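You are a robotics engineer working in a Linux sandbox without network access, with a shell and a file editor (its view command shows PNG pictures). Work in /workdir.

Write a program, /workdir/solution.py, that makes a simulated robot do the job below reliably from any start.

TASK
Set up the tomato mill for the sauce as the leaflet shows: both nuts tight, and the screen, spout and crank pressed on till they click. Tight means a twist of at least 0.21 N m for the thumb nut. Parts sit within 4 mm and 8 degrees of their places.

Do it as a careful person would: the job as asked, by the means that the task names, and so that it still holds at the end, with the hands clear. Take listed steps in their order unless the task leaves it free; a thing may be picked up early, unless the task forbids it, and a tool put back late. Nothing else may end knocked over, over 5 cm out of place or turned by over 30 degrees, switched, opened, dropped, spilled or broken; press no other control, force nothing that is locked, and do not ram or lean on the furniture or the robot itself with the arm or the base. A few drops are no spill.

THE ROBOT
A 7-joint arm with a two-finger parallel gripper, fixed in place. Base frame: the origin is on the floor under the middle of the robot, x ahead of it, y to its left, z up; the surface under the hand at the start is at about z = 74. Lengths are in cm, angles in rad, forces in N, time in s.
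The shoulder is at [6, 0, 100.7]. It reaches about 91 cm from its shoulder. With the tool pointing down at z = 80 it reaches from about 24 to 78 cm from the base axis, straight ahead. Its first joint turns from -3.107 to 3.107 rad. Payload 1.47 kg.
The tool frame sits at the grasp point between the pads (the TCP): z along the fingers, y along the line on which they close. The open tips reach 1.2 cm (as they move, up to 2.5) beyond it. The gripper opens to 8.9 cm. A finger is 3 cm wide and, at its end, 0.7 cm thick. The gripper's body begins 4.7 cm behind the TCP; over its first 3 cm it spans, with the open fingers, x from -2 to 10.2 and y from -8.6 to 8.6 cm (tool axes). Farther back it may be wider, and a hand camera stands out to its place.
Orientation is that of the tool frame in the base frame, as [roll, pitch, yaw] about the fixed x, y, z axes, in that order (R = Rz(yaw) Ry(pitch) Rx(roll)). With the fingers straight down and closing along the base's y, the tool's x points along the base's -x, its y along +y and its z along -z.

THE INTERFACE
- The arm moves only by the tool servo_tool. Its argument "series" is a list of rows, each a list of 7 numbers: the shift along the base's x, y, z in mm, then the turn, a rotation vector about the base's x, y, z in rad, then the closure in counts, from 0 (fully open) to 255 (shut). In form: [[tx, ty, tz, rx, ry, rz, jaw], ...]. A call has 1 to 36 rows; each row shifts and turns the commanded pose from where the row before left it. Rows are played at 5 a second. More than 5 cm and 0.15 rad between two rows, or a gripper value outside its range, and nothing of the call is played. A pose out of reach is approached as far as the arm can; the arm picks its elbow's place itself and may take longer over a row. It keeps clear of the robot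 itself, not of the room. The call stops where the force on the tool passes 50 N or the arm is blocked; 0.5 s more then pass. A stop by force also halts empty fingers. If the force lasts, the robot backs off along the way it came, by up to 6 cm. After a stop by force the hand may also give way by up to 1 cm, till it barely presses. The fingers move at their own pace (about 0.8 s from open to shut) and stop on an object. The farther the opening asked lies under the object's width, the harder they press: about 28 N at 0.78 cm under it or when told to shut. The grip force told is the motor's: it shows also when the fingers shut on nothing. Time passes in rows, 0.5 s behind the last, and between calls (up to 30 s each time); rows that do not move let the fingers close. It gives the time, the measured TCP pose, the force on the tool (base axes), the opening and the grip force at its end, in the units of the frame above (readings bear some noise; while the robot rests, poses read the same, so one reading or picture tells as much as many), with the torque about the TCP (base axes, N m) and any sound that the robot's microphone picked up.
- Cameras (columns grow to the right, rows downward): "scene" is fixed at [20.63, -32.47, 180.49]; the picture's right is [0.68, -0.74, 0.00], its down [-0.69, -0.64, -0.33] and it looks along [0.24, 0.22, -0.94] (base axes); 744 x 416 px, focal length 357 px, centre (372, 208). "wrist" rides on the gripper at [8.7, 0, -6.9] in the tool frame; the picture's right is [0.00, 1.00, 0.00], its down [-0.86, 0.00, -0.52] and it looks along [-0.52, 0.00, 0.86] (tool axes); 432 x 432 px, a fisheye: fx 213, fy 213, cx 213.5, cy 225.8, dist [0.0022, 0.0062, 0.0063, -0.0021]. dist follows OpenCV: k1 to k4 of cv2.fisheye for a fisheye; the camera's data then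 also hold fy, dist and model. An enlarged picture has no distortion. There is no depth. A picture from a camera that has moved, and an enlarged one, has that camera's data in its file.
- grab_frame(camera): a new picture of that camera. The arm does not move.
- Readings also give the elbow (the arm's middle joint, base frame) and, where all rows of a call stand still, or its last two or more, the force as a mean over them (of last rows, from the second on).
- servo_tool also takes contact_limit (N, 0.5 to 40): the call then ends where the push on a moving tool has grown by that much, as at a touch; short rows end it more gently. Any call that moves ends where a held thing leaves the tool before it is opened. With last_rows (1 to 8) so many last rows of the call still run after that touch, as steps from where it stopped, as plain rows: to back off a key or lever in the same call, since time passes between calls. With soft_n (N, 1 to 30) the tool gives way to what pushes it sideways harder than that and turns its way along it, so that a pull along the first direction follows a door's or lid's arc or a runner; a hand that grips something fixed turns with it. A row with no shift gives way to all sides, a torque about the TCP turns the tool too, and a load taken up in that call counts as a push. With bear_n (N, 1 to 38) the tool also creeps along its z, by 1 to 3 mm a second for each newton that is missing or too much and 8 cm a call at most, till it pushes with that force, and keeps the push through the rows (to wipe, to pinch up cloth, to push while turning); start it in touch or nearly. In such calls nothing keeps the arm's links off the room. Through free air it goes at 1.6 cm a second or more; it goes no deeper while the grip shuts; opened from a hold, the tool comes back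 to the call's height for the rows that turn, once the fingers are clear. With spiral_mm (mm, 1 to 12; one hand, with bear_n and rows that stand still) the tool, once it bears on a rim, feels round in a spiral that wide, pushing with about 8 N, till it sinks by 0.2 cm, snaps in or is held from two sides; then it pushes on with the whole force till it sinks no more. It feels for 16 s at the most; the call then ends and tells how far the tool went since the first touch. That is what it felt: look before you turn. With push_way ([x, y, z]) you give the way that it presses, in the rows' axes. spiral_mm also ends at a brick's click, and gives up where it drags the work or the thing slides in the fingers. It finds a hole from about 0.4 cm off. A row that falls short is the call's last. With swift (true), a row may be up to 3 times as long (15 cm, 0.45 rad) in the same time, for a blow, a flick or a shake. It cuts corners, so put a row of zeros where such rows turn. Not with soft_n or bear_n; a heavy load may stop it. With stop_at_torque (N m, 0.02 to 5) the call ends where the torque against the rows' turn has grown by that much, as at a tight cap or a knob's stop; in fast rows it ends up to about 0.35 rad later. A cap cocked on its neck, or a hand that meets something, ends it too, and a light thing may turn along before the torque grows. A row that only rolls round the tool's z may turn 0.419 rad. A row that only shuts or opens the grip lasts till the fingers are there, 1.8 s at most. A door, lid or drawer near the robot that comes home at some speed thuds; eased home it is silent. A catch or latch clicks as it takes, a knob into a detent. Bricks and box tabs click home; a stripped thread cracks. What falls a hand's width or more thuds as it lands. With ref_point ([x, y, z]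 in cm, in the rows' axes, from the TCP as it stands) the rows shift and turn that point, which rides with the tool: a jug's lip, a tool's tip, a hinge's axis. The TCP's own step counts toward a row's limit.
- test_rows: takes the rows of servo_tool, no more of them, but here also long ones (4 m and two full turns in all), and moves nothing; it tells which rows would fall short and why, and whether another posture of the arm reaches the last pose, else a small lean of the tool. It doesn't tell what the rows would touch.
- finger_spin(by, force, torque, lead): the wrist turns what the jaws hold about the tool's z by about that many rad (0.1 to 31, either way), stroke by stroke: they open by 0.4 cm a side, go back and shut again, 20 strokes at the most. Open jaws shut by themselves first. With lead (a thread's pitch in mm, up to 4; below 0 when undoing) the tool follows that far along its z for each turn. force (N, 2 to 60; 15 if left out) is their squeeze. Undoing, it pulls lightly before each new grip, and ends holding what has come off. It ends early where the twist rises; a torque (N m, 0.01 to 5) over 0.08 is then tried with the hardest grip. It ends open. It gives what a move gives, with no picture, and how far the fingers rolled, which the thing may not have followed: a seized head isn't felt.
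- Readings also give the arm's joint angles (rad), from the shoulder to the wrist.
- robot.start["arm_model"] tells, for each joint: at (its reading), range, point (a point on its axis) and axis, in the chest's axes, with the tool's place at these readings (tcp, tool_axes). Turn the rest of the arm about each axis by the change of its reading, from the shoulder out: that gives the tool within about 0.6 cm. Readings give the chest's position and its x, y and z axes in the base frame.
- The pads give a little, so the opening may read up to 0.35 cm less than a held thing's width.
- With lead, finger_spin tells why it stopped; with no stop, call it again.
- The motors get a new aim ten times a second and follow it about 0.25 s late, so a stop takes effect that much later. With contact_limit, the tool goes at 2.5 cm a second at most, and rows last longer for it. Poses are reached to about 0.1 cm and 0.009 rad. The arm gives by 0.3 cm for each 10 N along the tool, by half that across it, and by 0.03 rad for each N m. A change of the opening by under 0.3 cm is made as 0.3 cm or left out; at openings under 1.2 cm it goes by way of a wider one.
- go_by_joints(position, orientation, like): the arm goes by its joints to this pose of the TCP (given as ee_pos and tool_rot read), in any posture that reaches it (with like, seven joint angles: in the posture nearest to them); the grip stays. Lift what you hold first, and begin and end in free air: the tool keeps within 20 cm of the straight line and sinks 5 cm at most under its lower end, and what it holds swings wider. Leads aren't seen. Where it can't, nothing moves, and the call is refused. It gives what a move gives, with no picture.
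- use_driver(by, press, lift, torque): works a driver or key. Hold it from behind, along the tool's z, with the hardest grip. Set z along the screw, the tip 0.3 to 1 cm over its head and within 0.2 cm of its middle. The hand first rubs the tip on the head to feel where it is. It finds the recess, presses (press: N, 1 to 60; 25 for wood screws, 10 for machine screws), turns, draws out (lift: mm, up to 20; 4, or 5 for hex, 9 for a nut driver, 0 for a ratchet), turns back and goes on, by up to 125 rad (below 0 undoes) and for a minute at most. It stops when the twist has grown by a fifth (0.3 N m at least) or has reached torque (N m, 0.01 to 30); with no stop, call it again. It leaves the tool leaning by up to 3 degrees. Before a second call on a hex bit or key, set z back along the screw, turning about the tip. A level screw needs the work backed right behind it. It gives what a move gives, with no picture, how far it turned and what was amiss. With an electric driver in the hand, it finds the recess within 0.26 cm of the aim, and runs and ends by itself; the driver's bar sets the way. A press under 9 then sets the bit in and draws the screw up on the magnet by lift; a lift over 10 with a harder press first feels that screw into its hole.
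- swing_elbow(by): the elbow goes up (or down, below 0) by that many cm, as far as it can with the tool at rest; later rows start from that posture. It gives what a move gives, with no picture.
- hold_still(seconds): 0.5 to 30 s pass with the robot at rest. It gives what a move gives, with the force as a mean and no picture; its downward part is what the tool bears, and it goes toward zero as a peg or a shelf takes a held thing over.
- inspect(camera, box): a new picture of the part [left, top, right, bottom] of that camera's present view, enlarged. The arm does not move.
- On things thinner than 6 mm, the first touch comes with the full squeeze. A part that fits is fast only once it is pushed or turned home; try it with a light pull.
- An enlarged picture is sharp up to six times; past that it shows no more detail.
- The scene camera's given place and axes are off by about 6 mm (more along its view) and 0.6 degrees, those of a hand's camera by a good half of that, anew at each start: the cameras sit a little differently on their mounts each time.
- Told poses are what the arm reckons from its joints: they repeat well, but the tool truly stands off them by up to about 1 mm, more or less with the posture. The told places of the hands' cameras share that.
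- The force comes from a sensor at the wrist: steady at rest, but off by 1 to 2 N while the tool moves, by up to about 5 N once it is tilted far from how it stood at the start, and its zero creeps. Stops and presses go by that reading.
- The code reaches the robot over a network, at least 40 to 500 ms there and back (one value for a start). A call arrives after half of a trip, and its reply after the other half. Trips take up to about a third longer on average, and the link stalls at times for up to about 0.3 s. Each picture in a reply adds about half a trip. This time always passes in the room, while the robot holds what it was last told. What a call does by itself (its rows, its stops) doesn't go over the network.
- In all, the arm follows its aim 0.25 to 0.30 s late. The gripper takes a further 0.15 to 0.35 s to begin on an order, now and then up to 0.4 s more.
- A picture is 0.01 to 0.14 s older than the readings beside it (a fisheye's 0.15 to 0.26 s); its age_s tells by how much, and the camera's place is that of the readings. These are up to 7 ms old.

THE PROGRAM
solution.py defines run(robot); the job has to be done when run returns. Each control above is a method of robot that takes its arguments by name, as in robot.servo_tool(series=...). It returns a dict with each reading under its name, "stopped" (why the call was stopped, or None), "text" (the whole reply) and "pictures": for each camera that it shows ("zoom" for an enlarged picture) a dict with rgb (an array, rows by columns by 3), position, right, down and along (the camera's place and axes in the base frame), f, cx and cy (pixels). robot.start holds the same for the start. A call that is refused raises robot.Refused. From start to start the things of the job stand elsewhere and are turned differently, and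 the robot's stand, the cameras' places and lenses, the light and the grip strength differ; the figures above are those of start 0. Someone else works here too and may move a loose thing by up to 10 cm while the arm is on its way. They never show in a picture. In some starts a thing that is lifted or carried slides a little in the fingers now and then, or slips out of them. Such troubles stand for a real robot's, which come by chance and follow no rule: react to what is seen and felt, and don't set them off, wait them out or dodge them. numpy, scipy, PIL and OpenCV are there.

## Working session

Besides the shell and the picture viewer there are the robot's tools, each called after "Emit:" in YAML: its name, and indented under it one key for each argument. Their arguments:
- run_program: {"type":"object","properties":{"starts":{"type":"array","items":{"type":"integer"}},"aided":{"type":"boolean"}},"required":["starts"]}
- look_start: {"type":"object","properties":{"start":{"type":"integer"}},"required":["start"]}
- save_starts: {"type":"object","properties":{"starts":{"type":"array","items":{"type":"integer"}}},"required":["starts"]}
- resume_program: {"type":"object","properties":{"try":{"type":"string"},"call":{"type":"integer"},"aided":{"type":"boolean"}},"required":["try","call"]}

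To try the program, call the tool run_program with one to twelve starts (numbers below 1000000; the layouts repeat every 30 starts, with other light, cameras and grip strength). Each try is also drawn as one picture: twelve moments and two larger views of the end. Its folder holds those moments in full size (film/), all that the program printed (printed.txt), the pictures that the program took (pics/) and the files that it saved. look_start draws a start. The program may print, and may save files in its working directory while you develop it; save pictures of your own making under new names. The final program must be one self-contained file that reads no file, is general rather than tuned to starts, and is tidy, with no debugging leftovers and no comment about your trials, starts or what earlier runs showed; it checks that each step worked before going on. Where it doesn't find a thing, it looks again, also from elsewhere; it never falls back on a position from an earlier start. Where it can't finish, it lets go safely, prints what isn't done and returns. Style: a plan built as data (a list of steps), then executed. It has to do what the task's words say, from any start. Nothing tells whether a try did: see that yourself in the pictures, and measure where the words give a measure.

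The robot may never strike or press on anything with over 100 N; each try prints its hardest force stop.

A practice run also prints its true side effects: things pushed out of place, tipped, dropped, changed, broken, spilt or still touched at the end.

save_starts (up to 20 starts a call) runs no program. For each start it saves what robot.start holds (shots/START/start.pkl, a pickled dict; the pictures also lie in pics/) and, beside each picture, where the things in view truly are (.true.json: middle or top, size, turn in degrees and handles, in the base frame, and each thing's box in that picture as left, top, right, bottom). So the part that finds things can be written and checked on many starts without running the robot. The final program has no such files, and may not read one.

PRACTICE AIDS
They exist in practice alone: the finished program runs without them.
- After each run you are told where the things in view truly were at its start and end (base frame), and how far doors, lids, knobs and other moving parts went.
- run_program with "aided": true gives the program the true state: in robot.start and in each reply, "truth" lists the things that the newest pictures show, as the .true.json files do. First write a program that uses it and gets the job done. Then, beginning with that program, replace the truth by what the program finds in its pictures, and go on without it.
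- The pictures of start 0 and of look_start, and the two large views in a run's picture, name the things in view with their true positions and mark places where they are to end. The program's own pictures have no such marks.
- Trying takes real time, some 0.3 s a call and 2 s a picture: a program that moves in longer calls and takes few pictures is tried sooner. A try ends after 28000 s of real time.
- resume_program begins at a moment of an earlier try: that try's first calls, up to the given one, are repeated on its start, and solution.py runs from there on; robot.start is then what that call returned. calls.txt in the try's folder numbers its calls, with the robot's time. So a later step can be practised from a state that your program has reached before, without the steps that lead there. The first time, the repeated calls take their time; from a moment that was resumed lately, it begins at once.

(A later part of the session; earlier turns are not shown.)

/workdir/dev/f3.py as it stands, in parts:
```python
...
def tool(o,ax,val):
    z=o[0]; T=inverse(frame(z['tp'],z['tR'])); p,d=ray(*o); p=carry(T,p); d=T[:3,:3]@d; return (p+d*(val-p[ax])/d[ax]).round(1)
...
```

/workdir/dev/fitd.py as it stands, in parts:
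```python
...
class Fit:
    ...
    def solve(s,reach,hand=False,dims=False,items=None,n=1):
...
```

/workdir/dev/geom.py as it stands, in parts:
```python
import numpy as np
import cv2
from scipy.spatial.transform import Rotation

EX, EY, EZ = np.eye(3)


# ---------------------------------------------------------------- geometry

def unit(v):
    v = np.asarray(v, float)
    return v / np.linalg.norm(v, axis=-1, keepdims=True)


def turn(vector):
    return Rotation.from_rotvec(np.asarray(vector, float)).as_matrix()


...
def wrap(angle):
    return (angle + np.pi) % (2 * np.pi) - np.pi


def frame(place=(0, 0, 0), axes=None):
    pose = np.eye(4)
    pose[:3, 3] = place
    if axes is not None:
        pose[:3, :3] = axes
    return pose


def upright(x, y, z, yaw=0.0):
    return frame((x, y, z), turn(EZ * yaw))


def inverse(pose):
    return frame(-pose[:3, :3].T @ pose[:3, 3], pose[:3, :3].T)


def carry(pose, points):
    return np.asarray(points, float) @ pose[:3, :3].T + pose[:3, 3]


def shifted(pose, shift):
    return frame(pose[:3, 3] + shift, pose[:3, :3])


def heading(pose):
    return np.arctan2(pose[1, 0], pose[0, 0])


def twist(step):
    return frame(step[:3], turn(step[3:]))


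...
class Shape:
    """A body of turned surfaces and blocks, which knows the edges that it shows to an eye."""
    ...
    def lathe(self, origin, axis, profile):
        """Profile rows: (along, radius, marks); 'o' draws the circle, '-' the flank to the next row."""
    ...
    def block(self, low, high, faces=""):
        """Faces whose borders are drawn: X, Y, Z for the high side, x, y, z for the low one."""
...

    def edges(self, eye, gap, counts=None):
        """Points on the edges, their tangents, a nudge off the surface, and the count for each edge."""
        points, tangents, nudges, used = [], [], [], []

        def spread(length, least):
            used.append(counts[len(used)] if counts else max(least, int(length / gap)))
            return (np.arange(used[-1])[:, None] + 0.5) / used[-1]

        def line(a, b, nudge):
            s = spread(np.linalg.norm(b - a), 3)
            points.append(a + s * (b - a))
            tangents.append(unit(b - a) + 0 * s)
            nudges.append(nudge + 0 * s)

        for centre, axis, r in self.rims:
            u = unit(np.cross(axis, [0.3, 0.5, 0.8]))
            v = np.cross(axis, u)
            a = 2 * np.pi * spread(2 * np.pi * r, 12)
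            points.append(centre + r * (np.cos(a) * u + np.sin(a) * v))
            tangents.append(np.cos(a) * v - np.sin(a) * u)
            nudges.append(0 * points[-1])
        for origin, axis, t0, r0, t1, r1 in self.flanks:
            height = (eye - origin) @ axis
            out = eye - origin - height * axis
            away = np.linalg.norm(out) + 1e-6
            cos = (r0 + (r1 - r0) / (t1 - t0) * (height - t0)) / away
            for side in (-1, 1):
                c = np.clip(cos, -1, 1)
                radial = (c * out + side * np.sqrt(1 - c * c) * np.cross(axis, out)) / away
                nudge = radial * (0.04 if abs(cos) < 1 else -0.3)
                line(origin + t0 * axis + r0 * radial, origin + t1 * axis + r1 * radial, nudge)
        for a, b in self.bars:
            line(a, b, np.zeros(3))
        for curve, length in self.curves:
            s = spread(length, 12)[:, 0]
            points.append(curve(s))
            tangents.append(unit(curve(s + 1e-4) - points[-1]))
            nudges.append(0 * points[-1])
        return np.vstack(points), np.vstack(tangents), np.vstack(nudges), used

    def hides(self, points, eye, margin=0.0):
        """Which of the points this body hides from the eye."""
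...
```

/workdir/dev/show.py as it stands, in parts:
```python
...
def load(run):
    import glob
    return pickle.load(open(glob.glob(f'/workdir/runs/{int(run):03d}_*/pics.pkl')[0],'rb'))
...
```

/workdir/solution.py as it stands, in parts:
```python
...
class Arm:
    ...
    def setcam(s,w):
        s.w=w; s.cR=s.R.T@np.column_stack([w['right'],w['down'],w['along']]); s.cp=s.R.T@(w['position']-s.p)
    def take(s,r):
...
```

View /tmp/m0.png

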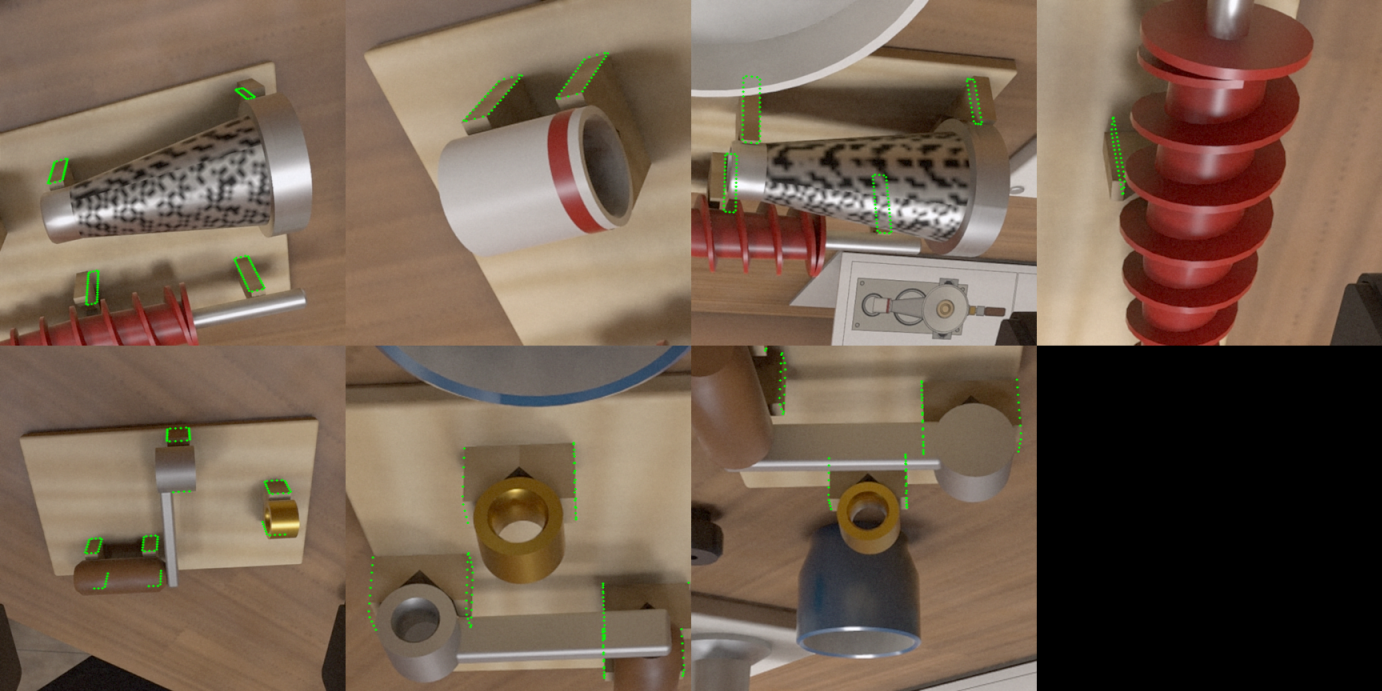

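```bash
mkdir -p /workdir/dev/src; cd /workdir/dev
python3 - <<'E'
s=open('geom.py').read()
s=s.replace('''    def edges(self, eye, gap, counts=None):
        """Points on the edges, their tangents, a nudge off the surface, and the count for each edge."""
        points, tangents, nudges, used = [], [], [], []

        def spread(length, least):
            used.append(counts[len(used)] if counts else max(least, int(length / gap)))
            return (np.arange(used[-1])[:, None] + 0.5) / used[-1]
''','''    def skin(self, gap=0.4):
        """Points all over the surface."""
        def steps(a, b):
            return np.linspace(a, b, int(abs(b - a) / gap) + 2)

        points = []
        for origin, axis, t0, r0, t1, r1 in self.cones:
            u, v = across(axis)
            for s in np.linspace(0, 1, int(np.hypot(t1 - t0, r1 - r0) / gap) + 2):
                r = r0 + s * (r1 - r0)
                a = np.linspace(0, 2 * np.pi, int(2 * np.pi * r / gap) + 3)[1:, None]
                points.append(origin + (t0 + s * (t1 - t0)) * axis + r * (np.cos(a) * u + np.sin(a) * v))
        for low, high in self.blocks:
            grid = np.stack(np.meshgrid(*map(steps, low, high)), -1).reshape(-1, 3)
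            points.append(grid[((grid == low) | (grid == high)).any(1)])
        return np.vstack(points)

    def edges(self, eye, gap):
        """Points on the edges that the body itself leaves in view, and their tangents."""
        points, tangents, nudges = [], [], []

        def spread(length, least):
            count = max(least, int(length / gap))
            return (np.arange(count)[:, None] + 0.5) / count
''')
s=s.replace('''            u = unit(np.cross(axis, [0.3, 0.5, 0.8]))
            v = np.cross(axis, u)
''','''            u, v = across(axis)
''')
s=s.replace('''        return np.vstack(points), np.vstack(tangents), np.vstack(nudges), used
''','''        points, tangents = np.vstack(points), np.vstack(tangents)
        seen = ~self.hides(points + np.vstack(nudges), eye)
        return points[seen], tangents[seen]
''')
s=s.replace('''def turn(vector):
    return Rotation.from_rotvec(np.asarray(vector, float)).as_matrix()
''','''def cross(a, b):
    return np.array([a[1] * b[2] - a[2] * b[1], a[2] * b[0] - a[0] * b[2], a[0] * b[1] - a[1] * b[0]])


def across(axis):
    u = unit(cross(axis, (0.3, 0.5, 0.8)))
    return u, cross(axis, u)


def turn(vector):
    return cv2.Rodrigues(np.array(vector, float))[0]
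''').replace("np.cross(axis, out)","cross(axis, out)").replace("s = spread(np.linalg.norm(b - a), 3)","s = spread(np.linalg.norm(b - a), 2)").replace("2 * np.pi * r, 12)","2 * np.pi * r, 10)")
s=s.replace('''import numpy as np
import cv2
from scipy.spatial.transform import Rotation

EX, EY, EZ = np.eye(3)


''','')
open('src/1_geom.py','w').write(s)
E
cat > src/0_head.py <<'E'
"""Sets up the tomato mill as its leaflet shows.

Every part is found by matching a model of its edges to pictures from the hand camera, gripped,
measured again in the fingers, brought to its seat under a force limit and checked there.
Lengths are in cm, angles in rad, forces in N. A pose is a 4 x 4 matrix.
"""
from dataclasses import dataclass, field
from itertools import product

import cv2
import numpy as np
from scipy.spatial import cKDTree
from scipy.spatial.transform import Rotation

EX, EY, EZ = np.eye(3)
TABLE = 74.0
E
cat > src/2_models.py <<'E'
# ---------------------------------------------------------------- the things
# Parts that go on the mill's axis have x along it, toward the bowls. The others have z up.

ORIGIN = (0, 0, 0)


def base_shape():
    shape = Shape().block((-4.97, -6.17, 0), (22.76, 6.17, 1.19), "Z").block((-2.29, -7.29, 8.4), (2.29, 7.29, 9.0), "Z")
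    shape.lathe(ORIGIN, EZ, [(1.2, 3.05, ""), (1.45, 3.05, "o"), (2.4, 1.73, "-"), (8.4, 1.73, "")])
    for side in (-1, 1):
        shape.lathe((0, 5.8 * side, 0), EZ, [(9.0, 0.28, "-"), (10.97, 0.28, "o"), (10.97, 0, "")])
        for x in (-3.8, 21.6):
            shape.lathe((x, 5.0 * side, 0), EZ, [(1.2, 0.39, ""), (1.5, 0.39, "o"), (1.5, 0, "")])
    for x, r in ((8.7, 4.28), (18.3, 2.56)):
        shape.lathe((x, 0, 0), EZ, [(1.2, r + 0.42, ""), (1.7, r + 0.42, ""), (1.7, r, ""), (1.21, r, "o")])
    return shape


def housing_shape():
    shape = Shape().block((-2.38, -7.39, -3.5), (2.38, 7.39, -2.92), "Z")
    for side in (-1, 1):
        shape.lathe((0, 5.8 * side, 0), EZ, [(-2.91, 0.38, "o")])
    shape.lathe(ORIGIN, EX, [(-4.4, 0.6, ""), (-6.2, 0.6, ""), (-6.2, 1.29, "o-"), (-4.4, 1.29, ""), (-4.4, 2.9, "o-"),
                             (4.0, 2.9, "o"), (4.0, 2.6, "o"), (3.6, 2.42, ""), (-3.9, 2.42, ""), (-3.9, 0.6, "")])
    return shape.lathe(ORIGIN, EZ, [(1.6, 2.4, "-"), (5.2, 2.4, "o"), (5.2, 2.11, "o"), (2.0, 2.11, "")])


def worm_shape():
    def flight(offset):
        def curve(s):
            t, a = 0.6 + 14.4 * s, 14.4 * np.pi * s
            r = np.interp(t, (7.24, 15.4), (2.33, 1.04))
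            return np.column_stack([t + offset, r * np.cos(a), r * np.sin(a)])
        return curve, 80

    shape = Shape().lathe(ORIGIN, EX, [(-6.6, 0, ""), (-6.6, 0.4, "o"), (-6.45, 0.5, "-"), (0, 0.5, ""), (0, 2.33, "o"),
                                       (0.3, 2.33, "o"), (0.3, 2.2, ""), (7.24, 2.2, ""), (15.4, 0.9, ""),
                                       (15.4, 0.84, "-"), (16.4, 0.61, "o"), (16.4, 0, "")])
    shape.curves += [flight(-0.13), flight(0.13)]
    return shape


def crank_shape():
    shape = Shape().block((-1.8, -0.7, -7.47), (-1.36, 0.7, -1.0), "yY")
    shape.lathe(ORIGIN, EX, [(-1.4, 0, ""), (-1.4, 0.55, ""), (-0.2, 0.55, ""), (0, 0.73, "o"), (0, 1.2, "o-"),
                             (-2.0, 1.2, "o"), (-2.0, 0, "")])
    return shape.lathe((0, 0, -7), EX, [(-1.8, 0.8, ""), (-2.4, 1.1, "-"), (-7.0, 1.1, ""), (-7.6, 0.8, "o"), (-7.6, 0, "")])


def pot_shape(r):
    return Shape().lathe(ORIGIN, EZ, [(0, 0, ""), (0, r - 0.52, "o-"), (1.6, r, "-"), (4.96, r, "o"), (4.96, r - 0.3, "o"),
                                      (1.6, r - 0.3, ""), (0.3, r - 0.8, ""), (0.3, 0, "")])


def holder_shape(length, breadth, cradles):
    shape = Shape().block((-length / 2, -breadth / 2, 0), (length / 2, breadth / 2, 0.65), "Z")
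    for x, y, thick, wide, top in cradles:
        shape.block((x - thick / 2, y - wide / 2, 0.65), (x + thick / 2, y + wide / 2, top))
    return shape


SHAPES = {
    "base": base_shape(),
    "housing": housing_shape(),
    "worm": worm_shape(),
    "crank": crank_shape(),
    "bowl": pot_shape(4.5),
    "cup": pot_shape(2.8),
    "screen": Shape().lathe(ORIGIN, EX, [(10.8, 1.1, ""), (1.5, 2.5, ""), (1.5, 2.95, ""), (0, 3.07, "o"), (0, 3.4, "o-"),
                                         (1.6, 3.4, "o"), (1.6, 2.77, "-"), (10.8, 1.4, "o-"), (12.4, 1.39, "o"),
                                         (12.4, 1.08, "o"), (10.8, 1.08, "")]),
    "spout": Shape().lathe(ORIGIN, EX, [(1.5, 1.0, ""), (1.5, 1.42, ""), (0, 1.53, "o"), (0, 1.8, "o"), (0.3, 1.8, "o-"),
                                        (0.9, 1.8, "o-"), (4.2, 1.8, "o"), (4.2, 1.0, ""), (1.5, 1.0, "")]),
    "bush": Shape().lathe(ORIGIN, EX, [(-0.55, 0.58, ""), (-0.75, 0.74, "o"), (-0.75, 1.1, "o-"), (0.75, 1.1, "o"),
                                       (0.75, 0.74, "o"), (0.55, 0.58, ""), (-0.55, 0.58, "")]),
    "hopper": Shape().lathe(ORIGIN, EZ, [(0, 1.68, "o"), (0, 2.0, ""), (1.6, 2.0, ""), (1.6, 2.6, ""), (5.55, 6.0, "o-"),
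                                         (7.4, 6.0, "o"), (7.4, 5.64, "o"), (5.6, 5.64, ""), (1.8, 2.3, ""),
                                         (1.8, 1.68, "o"), (0, 1.68, "")]),
    "pusher": Shape().lathe(ORIGIN, EZ, [(0, 0, ""), (0, 1.43, "o-"), (2.4, 1.43, ""), (2.4, 2.1, "o"), (3.0, 2.1, "o"),
                                         (3.0, 1.19, "-"), (10.3, 1.19, ""), (10.82, 0.9, "o"), (10.82, 0, "")]),
    "nut": Shape().lathe(ORIGIN, EZ, [(0, 0.33, ""), (0, 1.0, ""), (0.5, 1.0, ""), (0.5, 1.35, "o-"), (1.8, 1.35, ""),
                                      (2.0, 1.22, "o"), (2.0, 0.33, "o"), (0, 0.33, "")]),
    "rack": holder_shape(25, 15.9, [(-9.4, 4.55, 0.8, 1.8, 4.72), (0.6, 4.55, 0.8, 5.1, 3.75), (-10.7, -3.95, 0.8, 6.6, 3.2),
                                    (0.1, -3.95, 0.8, 3.3, 4.25), (5.2, -3.95, 0.8, 4.1, 4.03), (8.2, -3.95, 0.8, 4.1, 4.03)]),
    "rest": holder_shape(17, 10, [(6.2, 0, 1.2, 2.8, 2.4), (0.6, 3.5, 1.2, 3.0, 2.4), (-1.6, -3.5, 0.9, 2.8, 2.4),
                                  (-5.2, -3.5, 0.9, 2.8, 2.4)]),
}
SKINS = {kind: shape.skin() for kind, shape in SHAPES.items()}

# Where parts lie on their holders.
CRADLED = {
    "rack": {"worm": frame((-5.4, 4.55, 4.98)), "screen": frame((-11.5, -3.95, 5.1), turn(EY * 0.012)),
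             "spout": frame((4.6, -3.95, 5.0))},
    "rest": {"crank": frame((1.4, 3.5, 3.05), turn(EX * -1.56)), "bush": frame((6.2, 0, 2.98))},
}


# ---------------------------------------------------------------- the hand

WIDEST = 8.88


def tip_reach(width):
    """How far the fingertips stand beyond the TCP; they swing on links."""
    return np.sqrt(5.5 ** 2 - (width / 2 - 0.89) ** 2) - 3.0


def hand_shape(width):
    tip, half = tip_reach(width), width / 2
    shape = Shape().block((-2, -5.3, -10), (2, 5.3, -4.7)).block((-4.5, -5.3, -24), (4.5, 5.3, -10))
    shape.block((-5.2, -1.7, -10.8), (-2, 1.7, -6.8))
    for side in (-1, 1):
        for x, inner, outer, back, front in ((1.5, 0, 0.75, 4.0, 0), (0.9, 0.3, 1.4, 4.0, 1.2), (0.9, 0.3, 2.3, 5.5, 2.8),
                                             (1.1, 0.3, 3.5, 7.5, 4.5), (1.1, 0, 4.6, 11, 6.5)):
            ys = sorted((side * (half + inner), side * (half + outer)))
            shape.block((-x, ys[0], tip - back), (x, ys[1], tip - front))
    return shape


CAMERA_BLOCKS = [np.array([(7.3, -1.8, -10.5), (12, 1.8, -5.0)]), np.array([(2, -1, -14), (9, 1, -8)])]


def hand_room(tool, width, cloud, most=3.0):
    """The least distance from the hand and its camera to the points or the table."""
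    blocks = np.array(hand_shape(width).blocks + CAMERA_BLOCKS)
    middle, half = blocks.mean(1), (blocks[:, 1] - blocks[:, 0]) / 2
    room = (carry(tool, middle)[:, 2] - half @ abs(tool[2, :3])).min() - TABLE
    points = carry(inverse(tool), cloud)
    points = points[((points > blocks[:, 0].min(0) - most) & (points < blocks[:, 1].max(0) + most)).all(1)]
    for m, h in zip(middle, half):
        out = abs(points - m) - h
        out = out[out.max(1) < most]
        if len(out):
            room = min(room, (np.linalg.norm(np.maximum(out, 0), axis=1) + np.minimum(out.max(1), 0)).min())
    return min(room, most)
E
cat > src/3_see.py <<'E'
# ---------------------------------------------------------------- seeing

class Picture:
    """A picture with its camera's pose. `fix` corrects the told pose, in the camera's own frame."""

    def __init__(self, data, fix=np.eye(4), hand=None):
        self.rgb = data["rgb"].astype(np.float32)
        self.told = frame(data["position"], np.column_stack([data["right"], data["down"], data["along"]]))
        self.pose = self.told @ fix
        self.focus = np.array([data["f"], data.get("fy", data["f"])])
        self.centre = np.array([data["cx"], data["cy"]])
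        self.dist = data.get("dist") if data.get("model") == "fisheye" else None
        self.size = np.array(self.rgb.shape[1::-1])
        self.screens = [hand] if hand else []
        self.cache = {}

    @property
    def eye(self):
        return self.pose[:3, 3]

    def project(self, points):
        """Pixels of points in the base frame; those behind the camera land far outside."""
        local = (points - self.eye) @ self.pose[:3, :3]
        flat = local[..., :2] / np.maximum(local[..., 2:], 1e-3)
        if self.dist is not None:
            r = np.maximum(np.linalg.norm(flat, axis=-1, keepdims=True), 1e-9)
            angle = np.arctan(r)
            flat = flat / r * angle * np.polyval([*self.dist[::-1], 1], angle ** 2)
        return flat * self.focus + self.centre

    def holds(self, pixels, margin=3):
        return ((pixels > margin) & (pixels < self.size - 1 - margin)).all(-1)

    def scale(self, point):
        """Pixels to the cm near that point."""
        u, v = across(unit(point - self.eye))
        a, b = self.project(point + 0.01 * np.array([u, v])) - self.project(point)
        return 100 * np.sqrt(abs(a[0] * b[1] - a[1] * b[0]))

    def blurred(self, sigma):
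        key = "blur", round(max(sigma, 0.7) * 3) / 3
        if key not in self.cache:
            self.cache[key] = cv2.GaussianBlur(self.rgb, (0, 0), key[1])
        return self.cache[key]

    def edge_map(self, sigma):
        """For eight directions, how surely an edge runs across that direction near each pixel."""
        key = "edges", round(2 * np.log2(max(sigma, 0.7))) / 2
        if key not in self.cache:
            sigma = 2 ** key[1]
            image = self.blurred(0.6 * sigma)
            gx, gy = (cv2.Sobel(image, -1, *d, ksize=1) * max(1, 0.5 * sigma) / 2 for d in ((1, 0), (0, 1)))
            light = image.mean(2) + 25
            maps = np.array([contrast(gx * np.cos(a) + gy * np.sin(a)) / light for a in np.arange(8) * np.pi / 8])
            maps = sureness(np.maximum(maps - 1.5 * np.roll(maps, 4, 0), 0)).astype(np.float32)
            self.cache[key] = np.array([cv2.GaussianBlur(m, (0, 0), 0.5 * sigma) - 0.6 * cv2.GaussianBlur(m, (0, 0), 4 * sigma)
                                        for m in maps])
        return self.cache[key]

    def outline(self, bodies, gap, screens=()):
        """The visible edge points of (kind, pose) bodies, and their normals in the picture."""
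        points, tangents = [], []
        for body in bodies:
            kind, pose = body
            p, t = SHAPES[kind].edges(carry(inverse(pose), self.eye), gap)
            p, t = carry(pose, p), t @ pose[:3, :3].T
            seen = self.clear(p, [other for other in (*bodies, *screens) if other is not body])
            points.append(p[seen])
            tangents.append(t[seen])
        points, tangents = np.vstack(points), np.vstack(tangents)
        along = unit(self.project(points + 0.01 * tangents) - self.project(points) + 1e-9)
        return points, along[:, ::-1] * (-1, 1)

    def clear(self, points, screens):
        seen = np.ones(len(points), bool)
        for shape, pose, margin in [(SHAPES[k], p, 0.0) for k, p in screens] + [(s, p, 0.1) for s, p in self.screens]:
            back = inverse(pose)
            seen[seen] = ~shape.hides(carry(back, points[seen]), carry(back, self.eye), margin)
        return seen

    def edge_offsets(self, pixels, normals, reach):
        """The four strongest edges along each normal: how far off they lie and how sure they are."""
        image = self.blurred(reach / 12)
        steps = np.arange(-np.ceil(reach) - 1, np.ceil(reach) + 1.1, 0.5)
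        strip = 0
        for side in (-2, 0, 2):
            at = ((pixels + side * normals[:, ::-1] * (1, -1))[:, None] + steps[:, None] * normals[:, None]).astype(np.float32)
            strip = strip + cv2.remap(image, at, None, cv2.INTER_LINEAR, borderMode=cv2.BORDER_REPLICATE) / 3
        slope = contrast(strip[:, 2:] - strip[:, :-2])
        before, here, after = slope[:, :-2], slope[:, 1:-1], slope[:, 2:]
        peak = (here > before) & (here >= after)
        offsets = steps[2:-2] + peak * 0.25 * (after - before) / np.maximum(2 * here - before - after, 1e-6)
        strength = peak * here / (strip[:, 2:-2].mean(2) + 25)
        best = np.argsort(-strength, 1)[:, :4]
        return np.take_along_axis(offsets, best, 1), sureness(np.take_along_axis(strength, best, 1))


def contrast(change):
    """The size of a change of colour, with hue counting more than brightness."""
    grey = change.mean(-1)
    return np.sqrt(grey ** 2 + 6 * ((change - grey[..., None]) ** 2).mean(-1))


def sureness(strength):
    return strength ** 2 / (strength ** 2 + 0.04 ** 2)


@dataclass
class Match:
    """A fitted pose, the share of its edges that were met, and the camera's correction."""
    pose: np.ndarray
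    share: float
    fix: np.ndarray = field(default_factory=lambda: np.eye(4))


def fit(members, pose, pictures, slack, pivot=None, reaches=(0.3, 0.15, 0.08), screens=(), camera_slack=None):
    """Moves a rigid group of (kind, pose in the group) until its edges lie on those of the pictures.

    `slack` tells how far it may shift along and turn about the axes of `pivot`; with `camera_slack`
    the camera's mounting is fitted too.
    """
    pivot = frame(pose[:3, 3]) if pivot is None else pivot
    slack = np.r_[slack, np.zeros(6) if camera_slack is None else camera_slack]
    free = np.flatnonzero(slack)
    lenses = [picture.pose for picture in pictures]
    x, share = np.zeros(12), 0.0

    def moved(step):
        return pivot @ twist(step[:6]) @ inverse(pivot)

    for reach in reaches:
        rows, offsets, weights, widths = [], [], [], []
        bodies = [(kind, moved(x) @ pose @ place) for kind, place in members]
        for picture, lens in zip(pictures, lenses):
            picture.pose = lens @ twist(x[6:])
            scale = picture.scale(bodies[0][1][:3, 3])
            points, normals = picture.outline(bodies, max(5 / scale, 0.1), screens)
            pixels = picture.project(points)
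            inside = picture.holds(pixels)
            if inside.sum() < 8:
                continue
            points, normals, pixels = points[inside], normals[inside], pixels[inside]
            motions = [(pivot if k < 6 else inverse(np.eye(4)) @ picture.pose, np.eye(6)[k % 6] * (1e-4 if k < 6 else -1e-4))
                       for k in free]
            rows.append(np.column_stack([((picture.project(carry(f @ twist(d) @ inverse(f), points)) - pixels) * normals).sum(1)
                                         for f, d in motions]) / 1e-4)
            width = np.clip(reach * scale, 2.5, 30)
            o, w = picture.edge_offsets(pixels, normals, width)
            offsets.append(o)
            weights.append(w)
            widths.append(np.full((len(o), 1), width))
        if not rows:
            break
        rows, offsets, weights, widths = map(np.vstack, (rows, offsets, weights, widths))
        step, prior = np.zeros(len(free)), 1 / slack[free] ** 2
        for narrow in (0.6, 0.5, 0.4, 0.3, 0.3, 0.25):
            sigma = np.maximum(widths * narrow, 0.9)
            belief = weights * np.exp(-0.5 * ((offsets - (rows @ step)[:, None]) / sigma) ** 2)
            share = belief.max(1).mean()
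            belief /= (belief.sum(1, keepdims=True) + 0.15) * 4 * sigma ** 2
            step = np.linalg.solve(rows.T @ (rows * belief.sum(1, keepdims=True)) + np.diag(prior),
                                   rows.T @ (belief * offsets).sum(1) - prior * x[free])
        x[free] += step
    for picture, lens in zip(pictures, lenses):
        picture.pose = lens
    return Match(moved(x) @ pose, share, twist(x[6:]))


def scan(members, poses, shifts, pictures, grain, screens=(), count=90):
    """Edge scores, rows for the poses of a group and columns for shifts of them."""
    scores = np.zeros((len(poses), len(shifts)))
    middle = shifts.mean(0)
    length = sum(SHAPES[kind].length for kind, _ in members)
    for i, pose in enumerate(poses):
        total, seen = 0.0, 0.0
        bodies = [(kind, shifted(pose, middle) @ place) for kind, place in members]
        for picture in pictures:
            points, normals = picture.outline(bodies, length / count / 1.6, screens)
            bins = np.round(np.arctan2(normals[:, 1], normals[:, 0]) * 8 / np.pi).astype(int) % 8
            pixels = picture.project(points + (shifts - middle)[:, None])
            inside = picture.holds(pixels)
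            u, v = np.moveaxis(np.round(pixels * inside[..., None]).astype(int), -1, 0)
            total = total + (picture.edge_map(grain * picture.scale(bodies[0][1][:3, 3]))[bins, v, u] * inside).sum(1)
            seen = seen + inside.sum(1)
        scores[i] = total / np.maximum(seen, 0.5 * count)
    return scores
E
python3 - <<'E'
s=open('/workdir/dev/src/1_geom.py').read()
s=s.replace('''    def skin(self''','''    @property
    def length(self):
        """Of all its edges together."""
        return (sum(2 * np.pi * r for _, _, r in self.rims) + sum(2 * abs(cone[4] - cone[2]) for cone in self.flanks)
                + sum(np.linalg.norm(b - a) for a, b in self.bars) + sum(length for _, length in self.curves))

    def skin(self''')
open('/workdir/dev/src/1_geom.py','w').write(s)
s=open('/workdir/dev/src/3_see.py').read().replace("inverse(np.eye(4)) @ picture.pose","picture.pose")
open('/workdir/dev/src/3_see.py','w').write(s)
E
cat > build.py <<'E'
import glob,sys,re
def source(final=False,extra=None):
    t='\n\n'.join(open(f).read().rstrip('\n')+'\n' for f in sorted(glob.glob('/workdir/dev/src/[0-8]*.py')))
    if final: return ''.join(l for l in t.splitlines(True) if '#DBG' not in l)
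    for f in sorted(glob.glob('/workdir/dev/src/9*.py')): t+='\n\n'+open(f).read()
    if extra: t+='\n\n'+open(extra).read()
    return t
if __name__=='__main__':
    a=sys.argv[1:]
    t=source(final='final' in a,extra=next((x for x in a if x.endswith('.py')),None))
    compile(t,'solution.py','exec'); open('/workdir/solution.py','w').write(t); open('/workdir/dev/sol.py','w').write(source())
E
python3 build.py; cat > col.py <<'E'
from sol import *
import pickle,json
np.set_printoptions(precision=2,suppress=True,linewidth=170)
R={}
for i in range(30):
    d=pickle.load(open(f'../shots/{i}/start.pkl','rb')); T={}
    for x in json.load(open(f'../shots/{i}/pics/000_scene.true.json'))['things']: T.setdefault(x['name'],x)
    pic=Picture(d['pictures']['wrist']); hand=frame(d['ee_pos'],Rotation.from_euler('xyz',d['tool_rot']).as_matrix()); pic.screens=[(hand_shape(8.88),hand)]
    if i<3: print(np.array(d['arm_model']['tool_axes']),hand[:3,:3])
    def col(P,med=False):
        P=np.array(P,float).reshape(-1,3); P=P[pic.clear(P,[])]; uv=pic.project(P); uv=uv[pic.holds(uv,20)&(np.linalg.norm(uv-216,axis=1)<200)].round().astype(int)
        if not len(uv): return None
        c=np.log(pic.blurred(.7)[uv[:,1],uv[:,0]]+6); return np.median(np.c_[c.mean(1),c[:,0]-c[:,1],c[:,1]-c[:,2]],0)
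    g=np.array([(x,y,74) for x in range(-20,90,2) for y in range(-80,80,2) if 40<np.hypot(x-6,y)<75]); t=col(g); R.setdefault('table',[]).append(t)
    for n,dz in [('mill worm',1),('spacer bush',.8),('hopper',3.),('tomato pusher',3),('pulp bowl',2.4),('skin cup',2.4),('thumb nut',.3),('mill housing',1),('skin spout',1),('cone screen',1)]:
        c=col(np.array(T[n]['centre'])+[0,0,dz]+np.random.randn(9,3)*.25)
        if c is not None: R.setdefault(n,[]).append(c-t)
    h=T['mill housing']; P=upright(*h['centre'],np.radians(h['yaw'])); c=col(carry(P,[(x,y,-3.7) for x in(0,1,2) for y in(-6.5,-5,5,6.5)]))
    if c is not None: R.setdefault('foot',[]).append(c-t)
    h=T['mill crank']; P=upright(*h['centre'],np.radians(h['yaw']-90)); c=col(carry(P,[(x,y,-2.4) for x in(5,6) for y in(-3,3)]+[(-2,2,-2.4),(-3,3,-2.4)]))
    if c is not None: R.setdefault('board',[]).append(c-t)
for k,v in R.items(): v=np.array(v); print(k,len(v),np.percentile(v,[5,50,95],axis=0).T.tolist().__repr__() if 0 else np.percentile(v,[5,50,95],axis=0).T.round(2).tolist())
E
python3 col.py
```

```text
[[-1. -0.  0.]
 [-0.  1. -0.]
 [-0. -0. -1.]] [[-1.  0. -0.]
 [ 0.  1. -0.]
 [ 0. -0. -1.]]
[[-1.  0. -0.]
 [ 0.  1.  0.]
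 [ 0.  0. -1.]] [[-1.  0.  0.]
 [ 0.  1.  0.]
 [-0.  0. -1.]]
[[-1.  0. -0.]
 [ 0.  1. -0.]
 [ 0. -0. -1.]] [[-1. -0. -0.]
 [-0.  1.  0.]
 [ 0.  0. -1.]]
table 30 [[4.32, 4.51, 4.65], [0.16, 0.24, 0.32], [0.21, 0.28, 0.39]]
mill worm 23 [[-1.19, -0.87, -0.27], [0.65, 1.07, 1.33], [-0.23, -0.12, 0.04]]
spacer bush 18 [[-0.6, -0.02, 0.3], [-0.1, 0.03, 0.12], [0.07, 0.61, 0.87]]
tomato pusher 26 [[-0.18, 0.13, 0.49], [-0.08, -0.02, 0.07], [0.02, 0.06, 0.18]]
pulp bowl 28 [[0.37, 0.49, 0.72], [-0.28, -0.19, -0.17], [-0.29, -0.2, -0.17]]
skin cup 29 [[-0.1, 0.1, 0.63], [-0.28, -0.19, -0.16], [-0.29, -0.2, -0.15]]
thumb nut 25 [[-1.04, -0.41, 0.17], [-0.3, -0.18, -0.04], [-0.33, -0.25, -0.11]]
mill housing 19 [[-0.51, -0.19, 0.28], [-0.23, -0.1, -0.03], [-0.26, -0.15, -0.06]]
skin spout 26 [[0.24, 0.82, 0.94], [-0.21, -0.15, -0.07], [-0.27, -0.2, -0.17]]
cone screen 26 [[-0.24, -0.01, 0.42], [-0.2, -0.13, -0.09], [-0.25, -0.17, -0.14]]
foot 22 [[-0.11, 0.19, 0.56], [-0.27, -0.19, -0.14], [-0.3, -0.22, -0.19]]
board 18 [[0.29, 0.43, 0.57], [-0.15, -0.08, -0.06], [-0.07, 0.01, 0.04]]
hopper 18 [[0.61, 0.69, 0.78], [-0.25, -0.17, -0.16], [-0.24, -0.18, -0.16]]
```

```bash
cd /workdir/dev; cat >> src/3_see.py <<'E'


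def patch(centre, radius, step):
    """Level shifts on a grid that fill a disc."""
    line = np.arange(-(radius // step), radius // step + 1) * step
    grid = np.stack(np.meshgrid(line, line, [0.0]), -1).reshape(-1, 3)
    return grid[np.linalg.norm(grid, axis=1) <= radius + 1e-6] + (centre[0], centre[1], 0)


def spun(pose, angle, about=None):
    """The pose turned round the vertical through its origin or through that point."""
    pivot = frame(pose[:3, 3] if about is None else about)
    return pivot @ upright(0, 0, 0, angle) @ inverse(pivot) @ pose


def tints(picture):
    """Log brightness, red over green and green over blue, all measured against the table top."""
    if "tints" not in picture.cache:
        log = np.log(picture.blurred(1.0) + 6)
        values = np.dstack([log.mean(2), log[..., 0] - log[..., 1], log[..., 1] - log[..., 2]])
        top = patch(picture.eye, 45, 1.5) + TABLE * EZ
        top = top[(np.hypot(top[:, 0], top[:, 1]) > 42) & picture.clear(top, ())]
        pixels = picture.project(top)
        u, v = pixels[picture.holds(pixels)].astype(int).T
        sample = values[v, u] if len(u) > 30 else values.reshape(-1, 3)
        warm = sample[:, 1] + sample[:, 2]
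        picture.cache["tints"] = values - np.median(sample[(warm >= np.percentile(warm, 40)) & (warm <= np.percentile(warm, 85))], 0)
    return picture.cache["tints"]


TINTS = {
    "white": lambda light, red, yellow: (light > 0.0) & (red + yellow < -0.25),
    "grey": lambda light, red, yellow: (light > -0.7) & (red + yellow < -0.2),
    "black": lambda light, red, yellow: (light < -0.15) & (red + yellow < -0.2),
    "beech": lambda light, red, yellow: (light > -0.1) & (red < -0.02) & (yellow > -0.2),
    "red": lambda light, red, yellow: red > 0.3,
}


def tinted(pictures, points, tint):
    """The share of views of the points, along their last axis but one, that show the tint."""
    hits, views = 0.0, 0.0
    for picture in pictures:
        pixels = picture.project(points)
        inside = picture.holds(pixels)
        u, v = np.moveaxis(np.round(pixels * inside[..., None]).astype(int), -1, 0)
        hits = hits + (TINTS[tint](*np.moveaxis(tints(picture)[v, u], -1, 0)) & inside).sum(-1)
        views = views + inside.sum(-1)
    return hits / np.maximum(views, 0.5 * points.shape[-2])


def ring(r, z, count=6):
    a = np.arange(count) * 2 * np.pi / count
    return np.column_stack([r * np.cos(a), r * np.sin(a), np.full(count, z)])


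@dataclass
class Look:
    """How to search for a thing on the table: its tint at some of its points, and the search's grain."""
    tint: str
    spots: np.ndarray
    grain: float
    yaws: int = 1
    middle: tuple = ORIGIN
    height: float = 0.0


LOOKS = {
    "base": Look("white", np.array([(x, y, 1.2) for x in (8, 13, 19) for y in (-4, 0, 4)]), 0.7, 90, (9, 0, 0)),
    "housing": Look("grey", np.array([(x, y, -2.9) for x in (-1.5, 1.5) for y in (-6.6, -5, 5, 6.6)]), 0.4, 60, height=3.5),
    "rack": Look("red", np.array([(x, 4.55, 5.5) for x in (-4, -2, 0, 2, 4, 6)]), 0.6, 90),
    "rest": Look("beech", np.array([(x, y, 0.65) for x, y in ((-7, 3), (-4, 3), (-4, 0.5), (4, 3), (4, -3), (7, -3), (7, 3))]), 0.5, 72),
    "bowl": Look("grey", ring(2.0, 4.9), 0.3),
    "cup": Look("grey", ring(1.2, 4.9), 0.25),
    "hopper": Look("white", ring(4.0, 7.0), 0.3),
    "pusher": Look("beech", np.vstack([ring(1.6, 3.0), ring(0.4, 10.8, 3)]), 0.25),
    "nut": Look("black", ring(0.8, 2.0), 0.2),
}


def seek(kind, members, places, pictures, screens=(), most=4):
    """The best distinct poses, with their scores, for a thing whose middle is at one of the places."""
    look = LOOKS[kind]
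    middle = np.array(look.middle, float)
    stands = [upright(0, 0, TABLE + look.height, yaw) @ frame(-middle) for yaw in np.arange(look.yaws) * 2 * np.pi / look.yaws]
    _, tiles = np.unique(places // (24 * look.grain), axis=0, return_inverse=True)
    found = []
    for stand in stands:
        colour = tinted(pictures, carry(stand, look.spots) + places[:, None], look.tint)
        for tile in np.unique(tiles[colour > 0.45]):
            chosen = (tiles == tile) & (colour > 0.45)
            scores = scan(members, [stand], places[chosen], pictures, look.grain, screens)[0] * (0.5 + 0.5 * colour[chosen])
            found.append((scores.max(), shifted(stand, places[chosen][scores.argmax()])))
    best = []
    for score, pose in sorted(found, key=lambda item: -item[0]):
        if all(np.linalg.norm(carry(pose, middle) - carry(other, middle)) > 2 or abs(wrap(heading(pose) - heading(other))) > 0.5
               for _, other in best):
            best.append((score, pose))
        if len(best) == most:
            break
    return best
E
python3 build.py; cat > t1.py <<'E'
from sol import *
import pickle,json,time,sys
np.set_printoptions(precision=1,suppress=True,linewidth=170)
for i in range(0,30,int(sys.argv[1])):
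    d=pickle.load(open(f'../shots/{i}/start.pkl','rb'))
    hand=frame(d['ee_pos'],Rotation.from_euler('xyz',d['tool_rot']).as_matrix())
    out=str(i)
    for pic in (Picture(d['pictures']['wrist'],hand=(hand_shape(8.88),hand)),Picture(d['pictures']['scene'])):
        t=time.time(); pl=patch((6,0),80,.8); pl=pl[(np.hypot(pl[:,0]-6,pl[:,1])>30)&(pl[:,0]>-10)]
        b=seek('base',[('base',np.eye(4))],pl,[pic],most=2)
        out+=' | '+' '.join(f'{s:.2f} {p[:2,3]} {np.degrees(heading(p)):.0f}' for s,p in b)+f' {time.time()-t:.0f}s'
    print(out,flush=True)
E
timeout 550 python3 t1.py 4
```

```text
0 | 0.32 [53.4  4.7] -76 0.23 [ 57.8 -12.7] 104 11s | 0.31 [52.6  5.5] -76 0.18 [ 58.6 -19.1] 104 13s
4 | 0.31 [34.1 50.6] -28 0.20 [49.1 42.2] 152 5s | 0.29 [35.2 51.2] -32 0.20 [50.4 41.6] 148 7s
8 | 0.33 [38.9 45.8] -28 0.24 [53.6 36.8] 148 6s | 0.18 [26.3 49. ] -40 0.16 [64.6 32.3] 156 6s
12 | 0.30 [39.7 45.8] -28 0.22 [54.7 37.4] 152 7s | 0.16 [41.3 45.8] -28 0.13 [73.1 45.7] -164 6s
16 | 0.30 [52.6  4.7] -76 0.25 [78.4  6.2] -72 8s | 0.21 [51.8  4.7] -76 0.14 [90.2 26.9] -156 8s
20 | 0.31 [38.9 50.6] -28 0.22 [54.7 41.4] 152 6s | 0.31 [39.7 51.4] -28 0.23 [55.2 42.4] 148 6s
24 | 0.30 [38.9 40.2] -28 0.24 [53.6 31.2] 148 7s | 0.18 [39.2 40.8] -32 0.15 [54.7 31.8] 152 11s
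28 | 0.30 [34.4 51.2] -32 0.20 [49.6 41.6] 148 7s | 0.30 [33.3 50.6] -28 0.21 [48.3 42.2] 152 7s
```

```bash
cd /workdir; ls; ls dev dev/src; wc -l dev/src/*
```

```text
dev
pics
runs
shots
solution.py
start0
dev:
F1.pkl
F2.pkl
F3.pkl
build.py
col.py
e1.py
e2.py
e3.py
f1.py
f2.py
f3.py
f4.py
fitd.py
geom.py
lib0.py
models.py
mont.py
show.py
sol.py
src
t1.py
tri.py

dev/src:
0_head.py
1_geom.py
2_models.py
3_see.py
   16 dev/src/0_head.py
  186 dev/src/1_geom.py
  135 dev/src/2_models.py
  287 dev/src/3_see.py
  624 total
```

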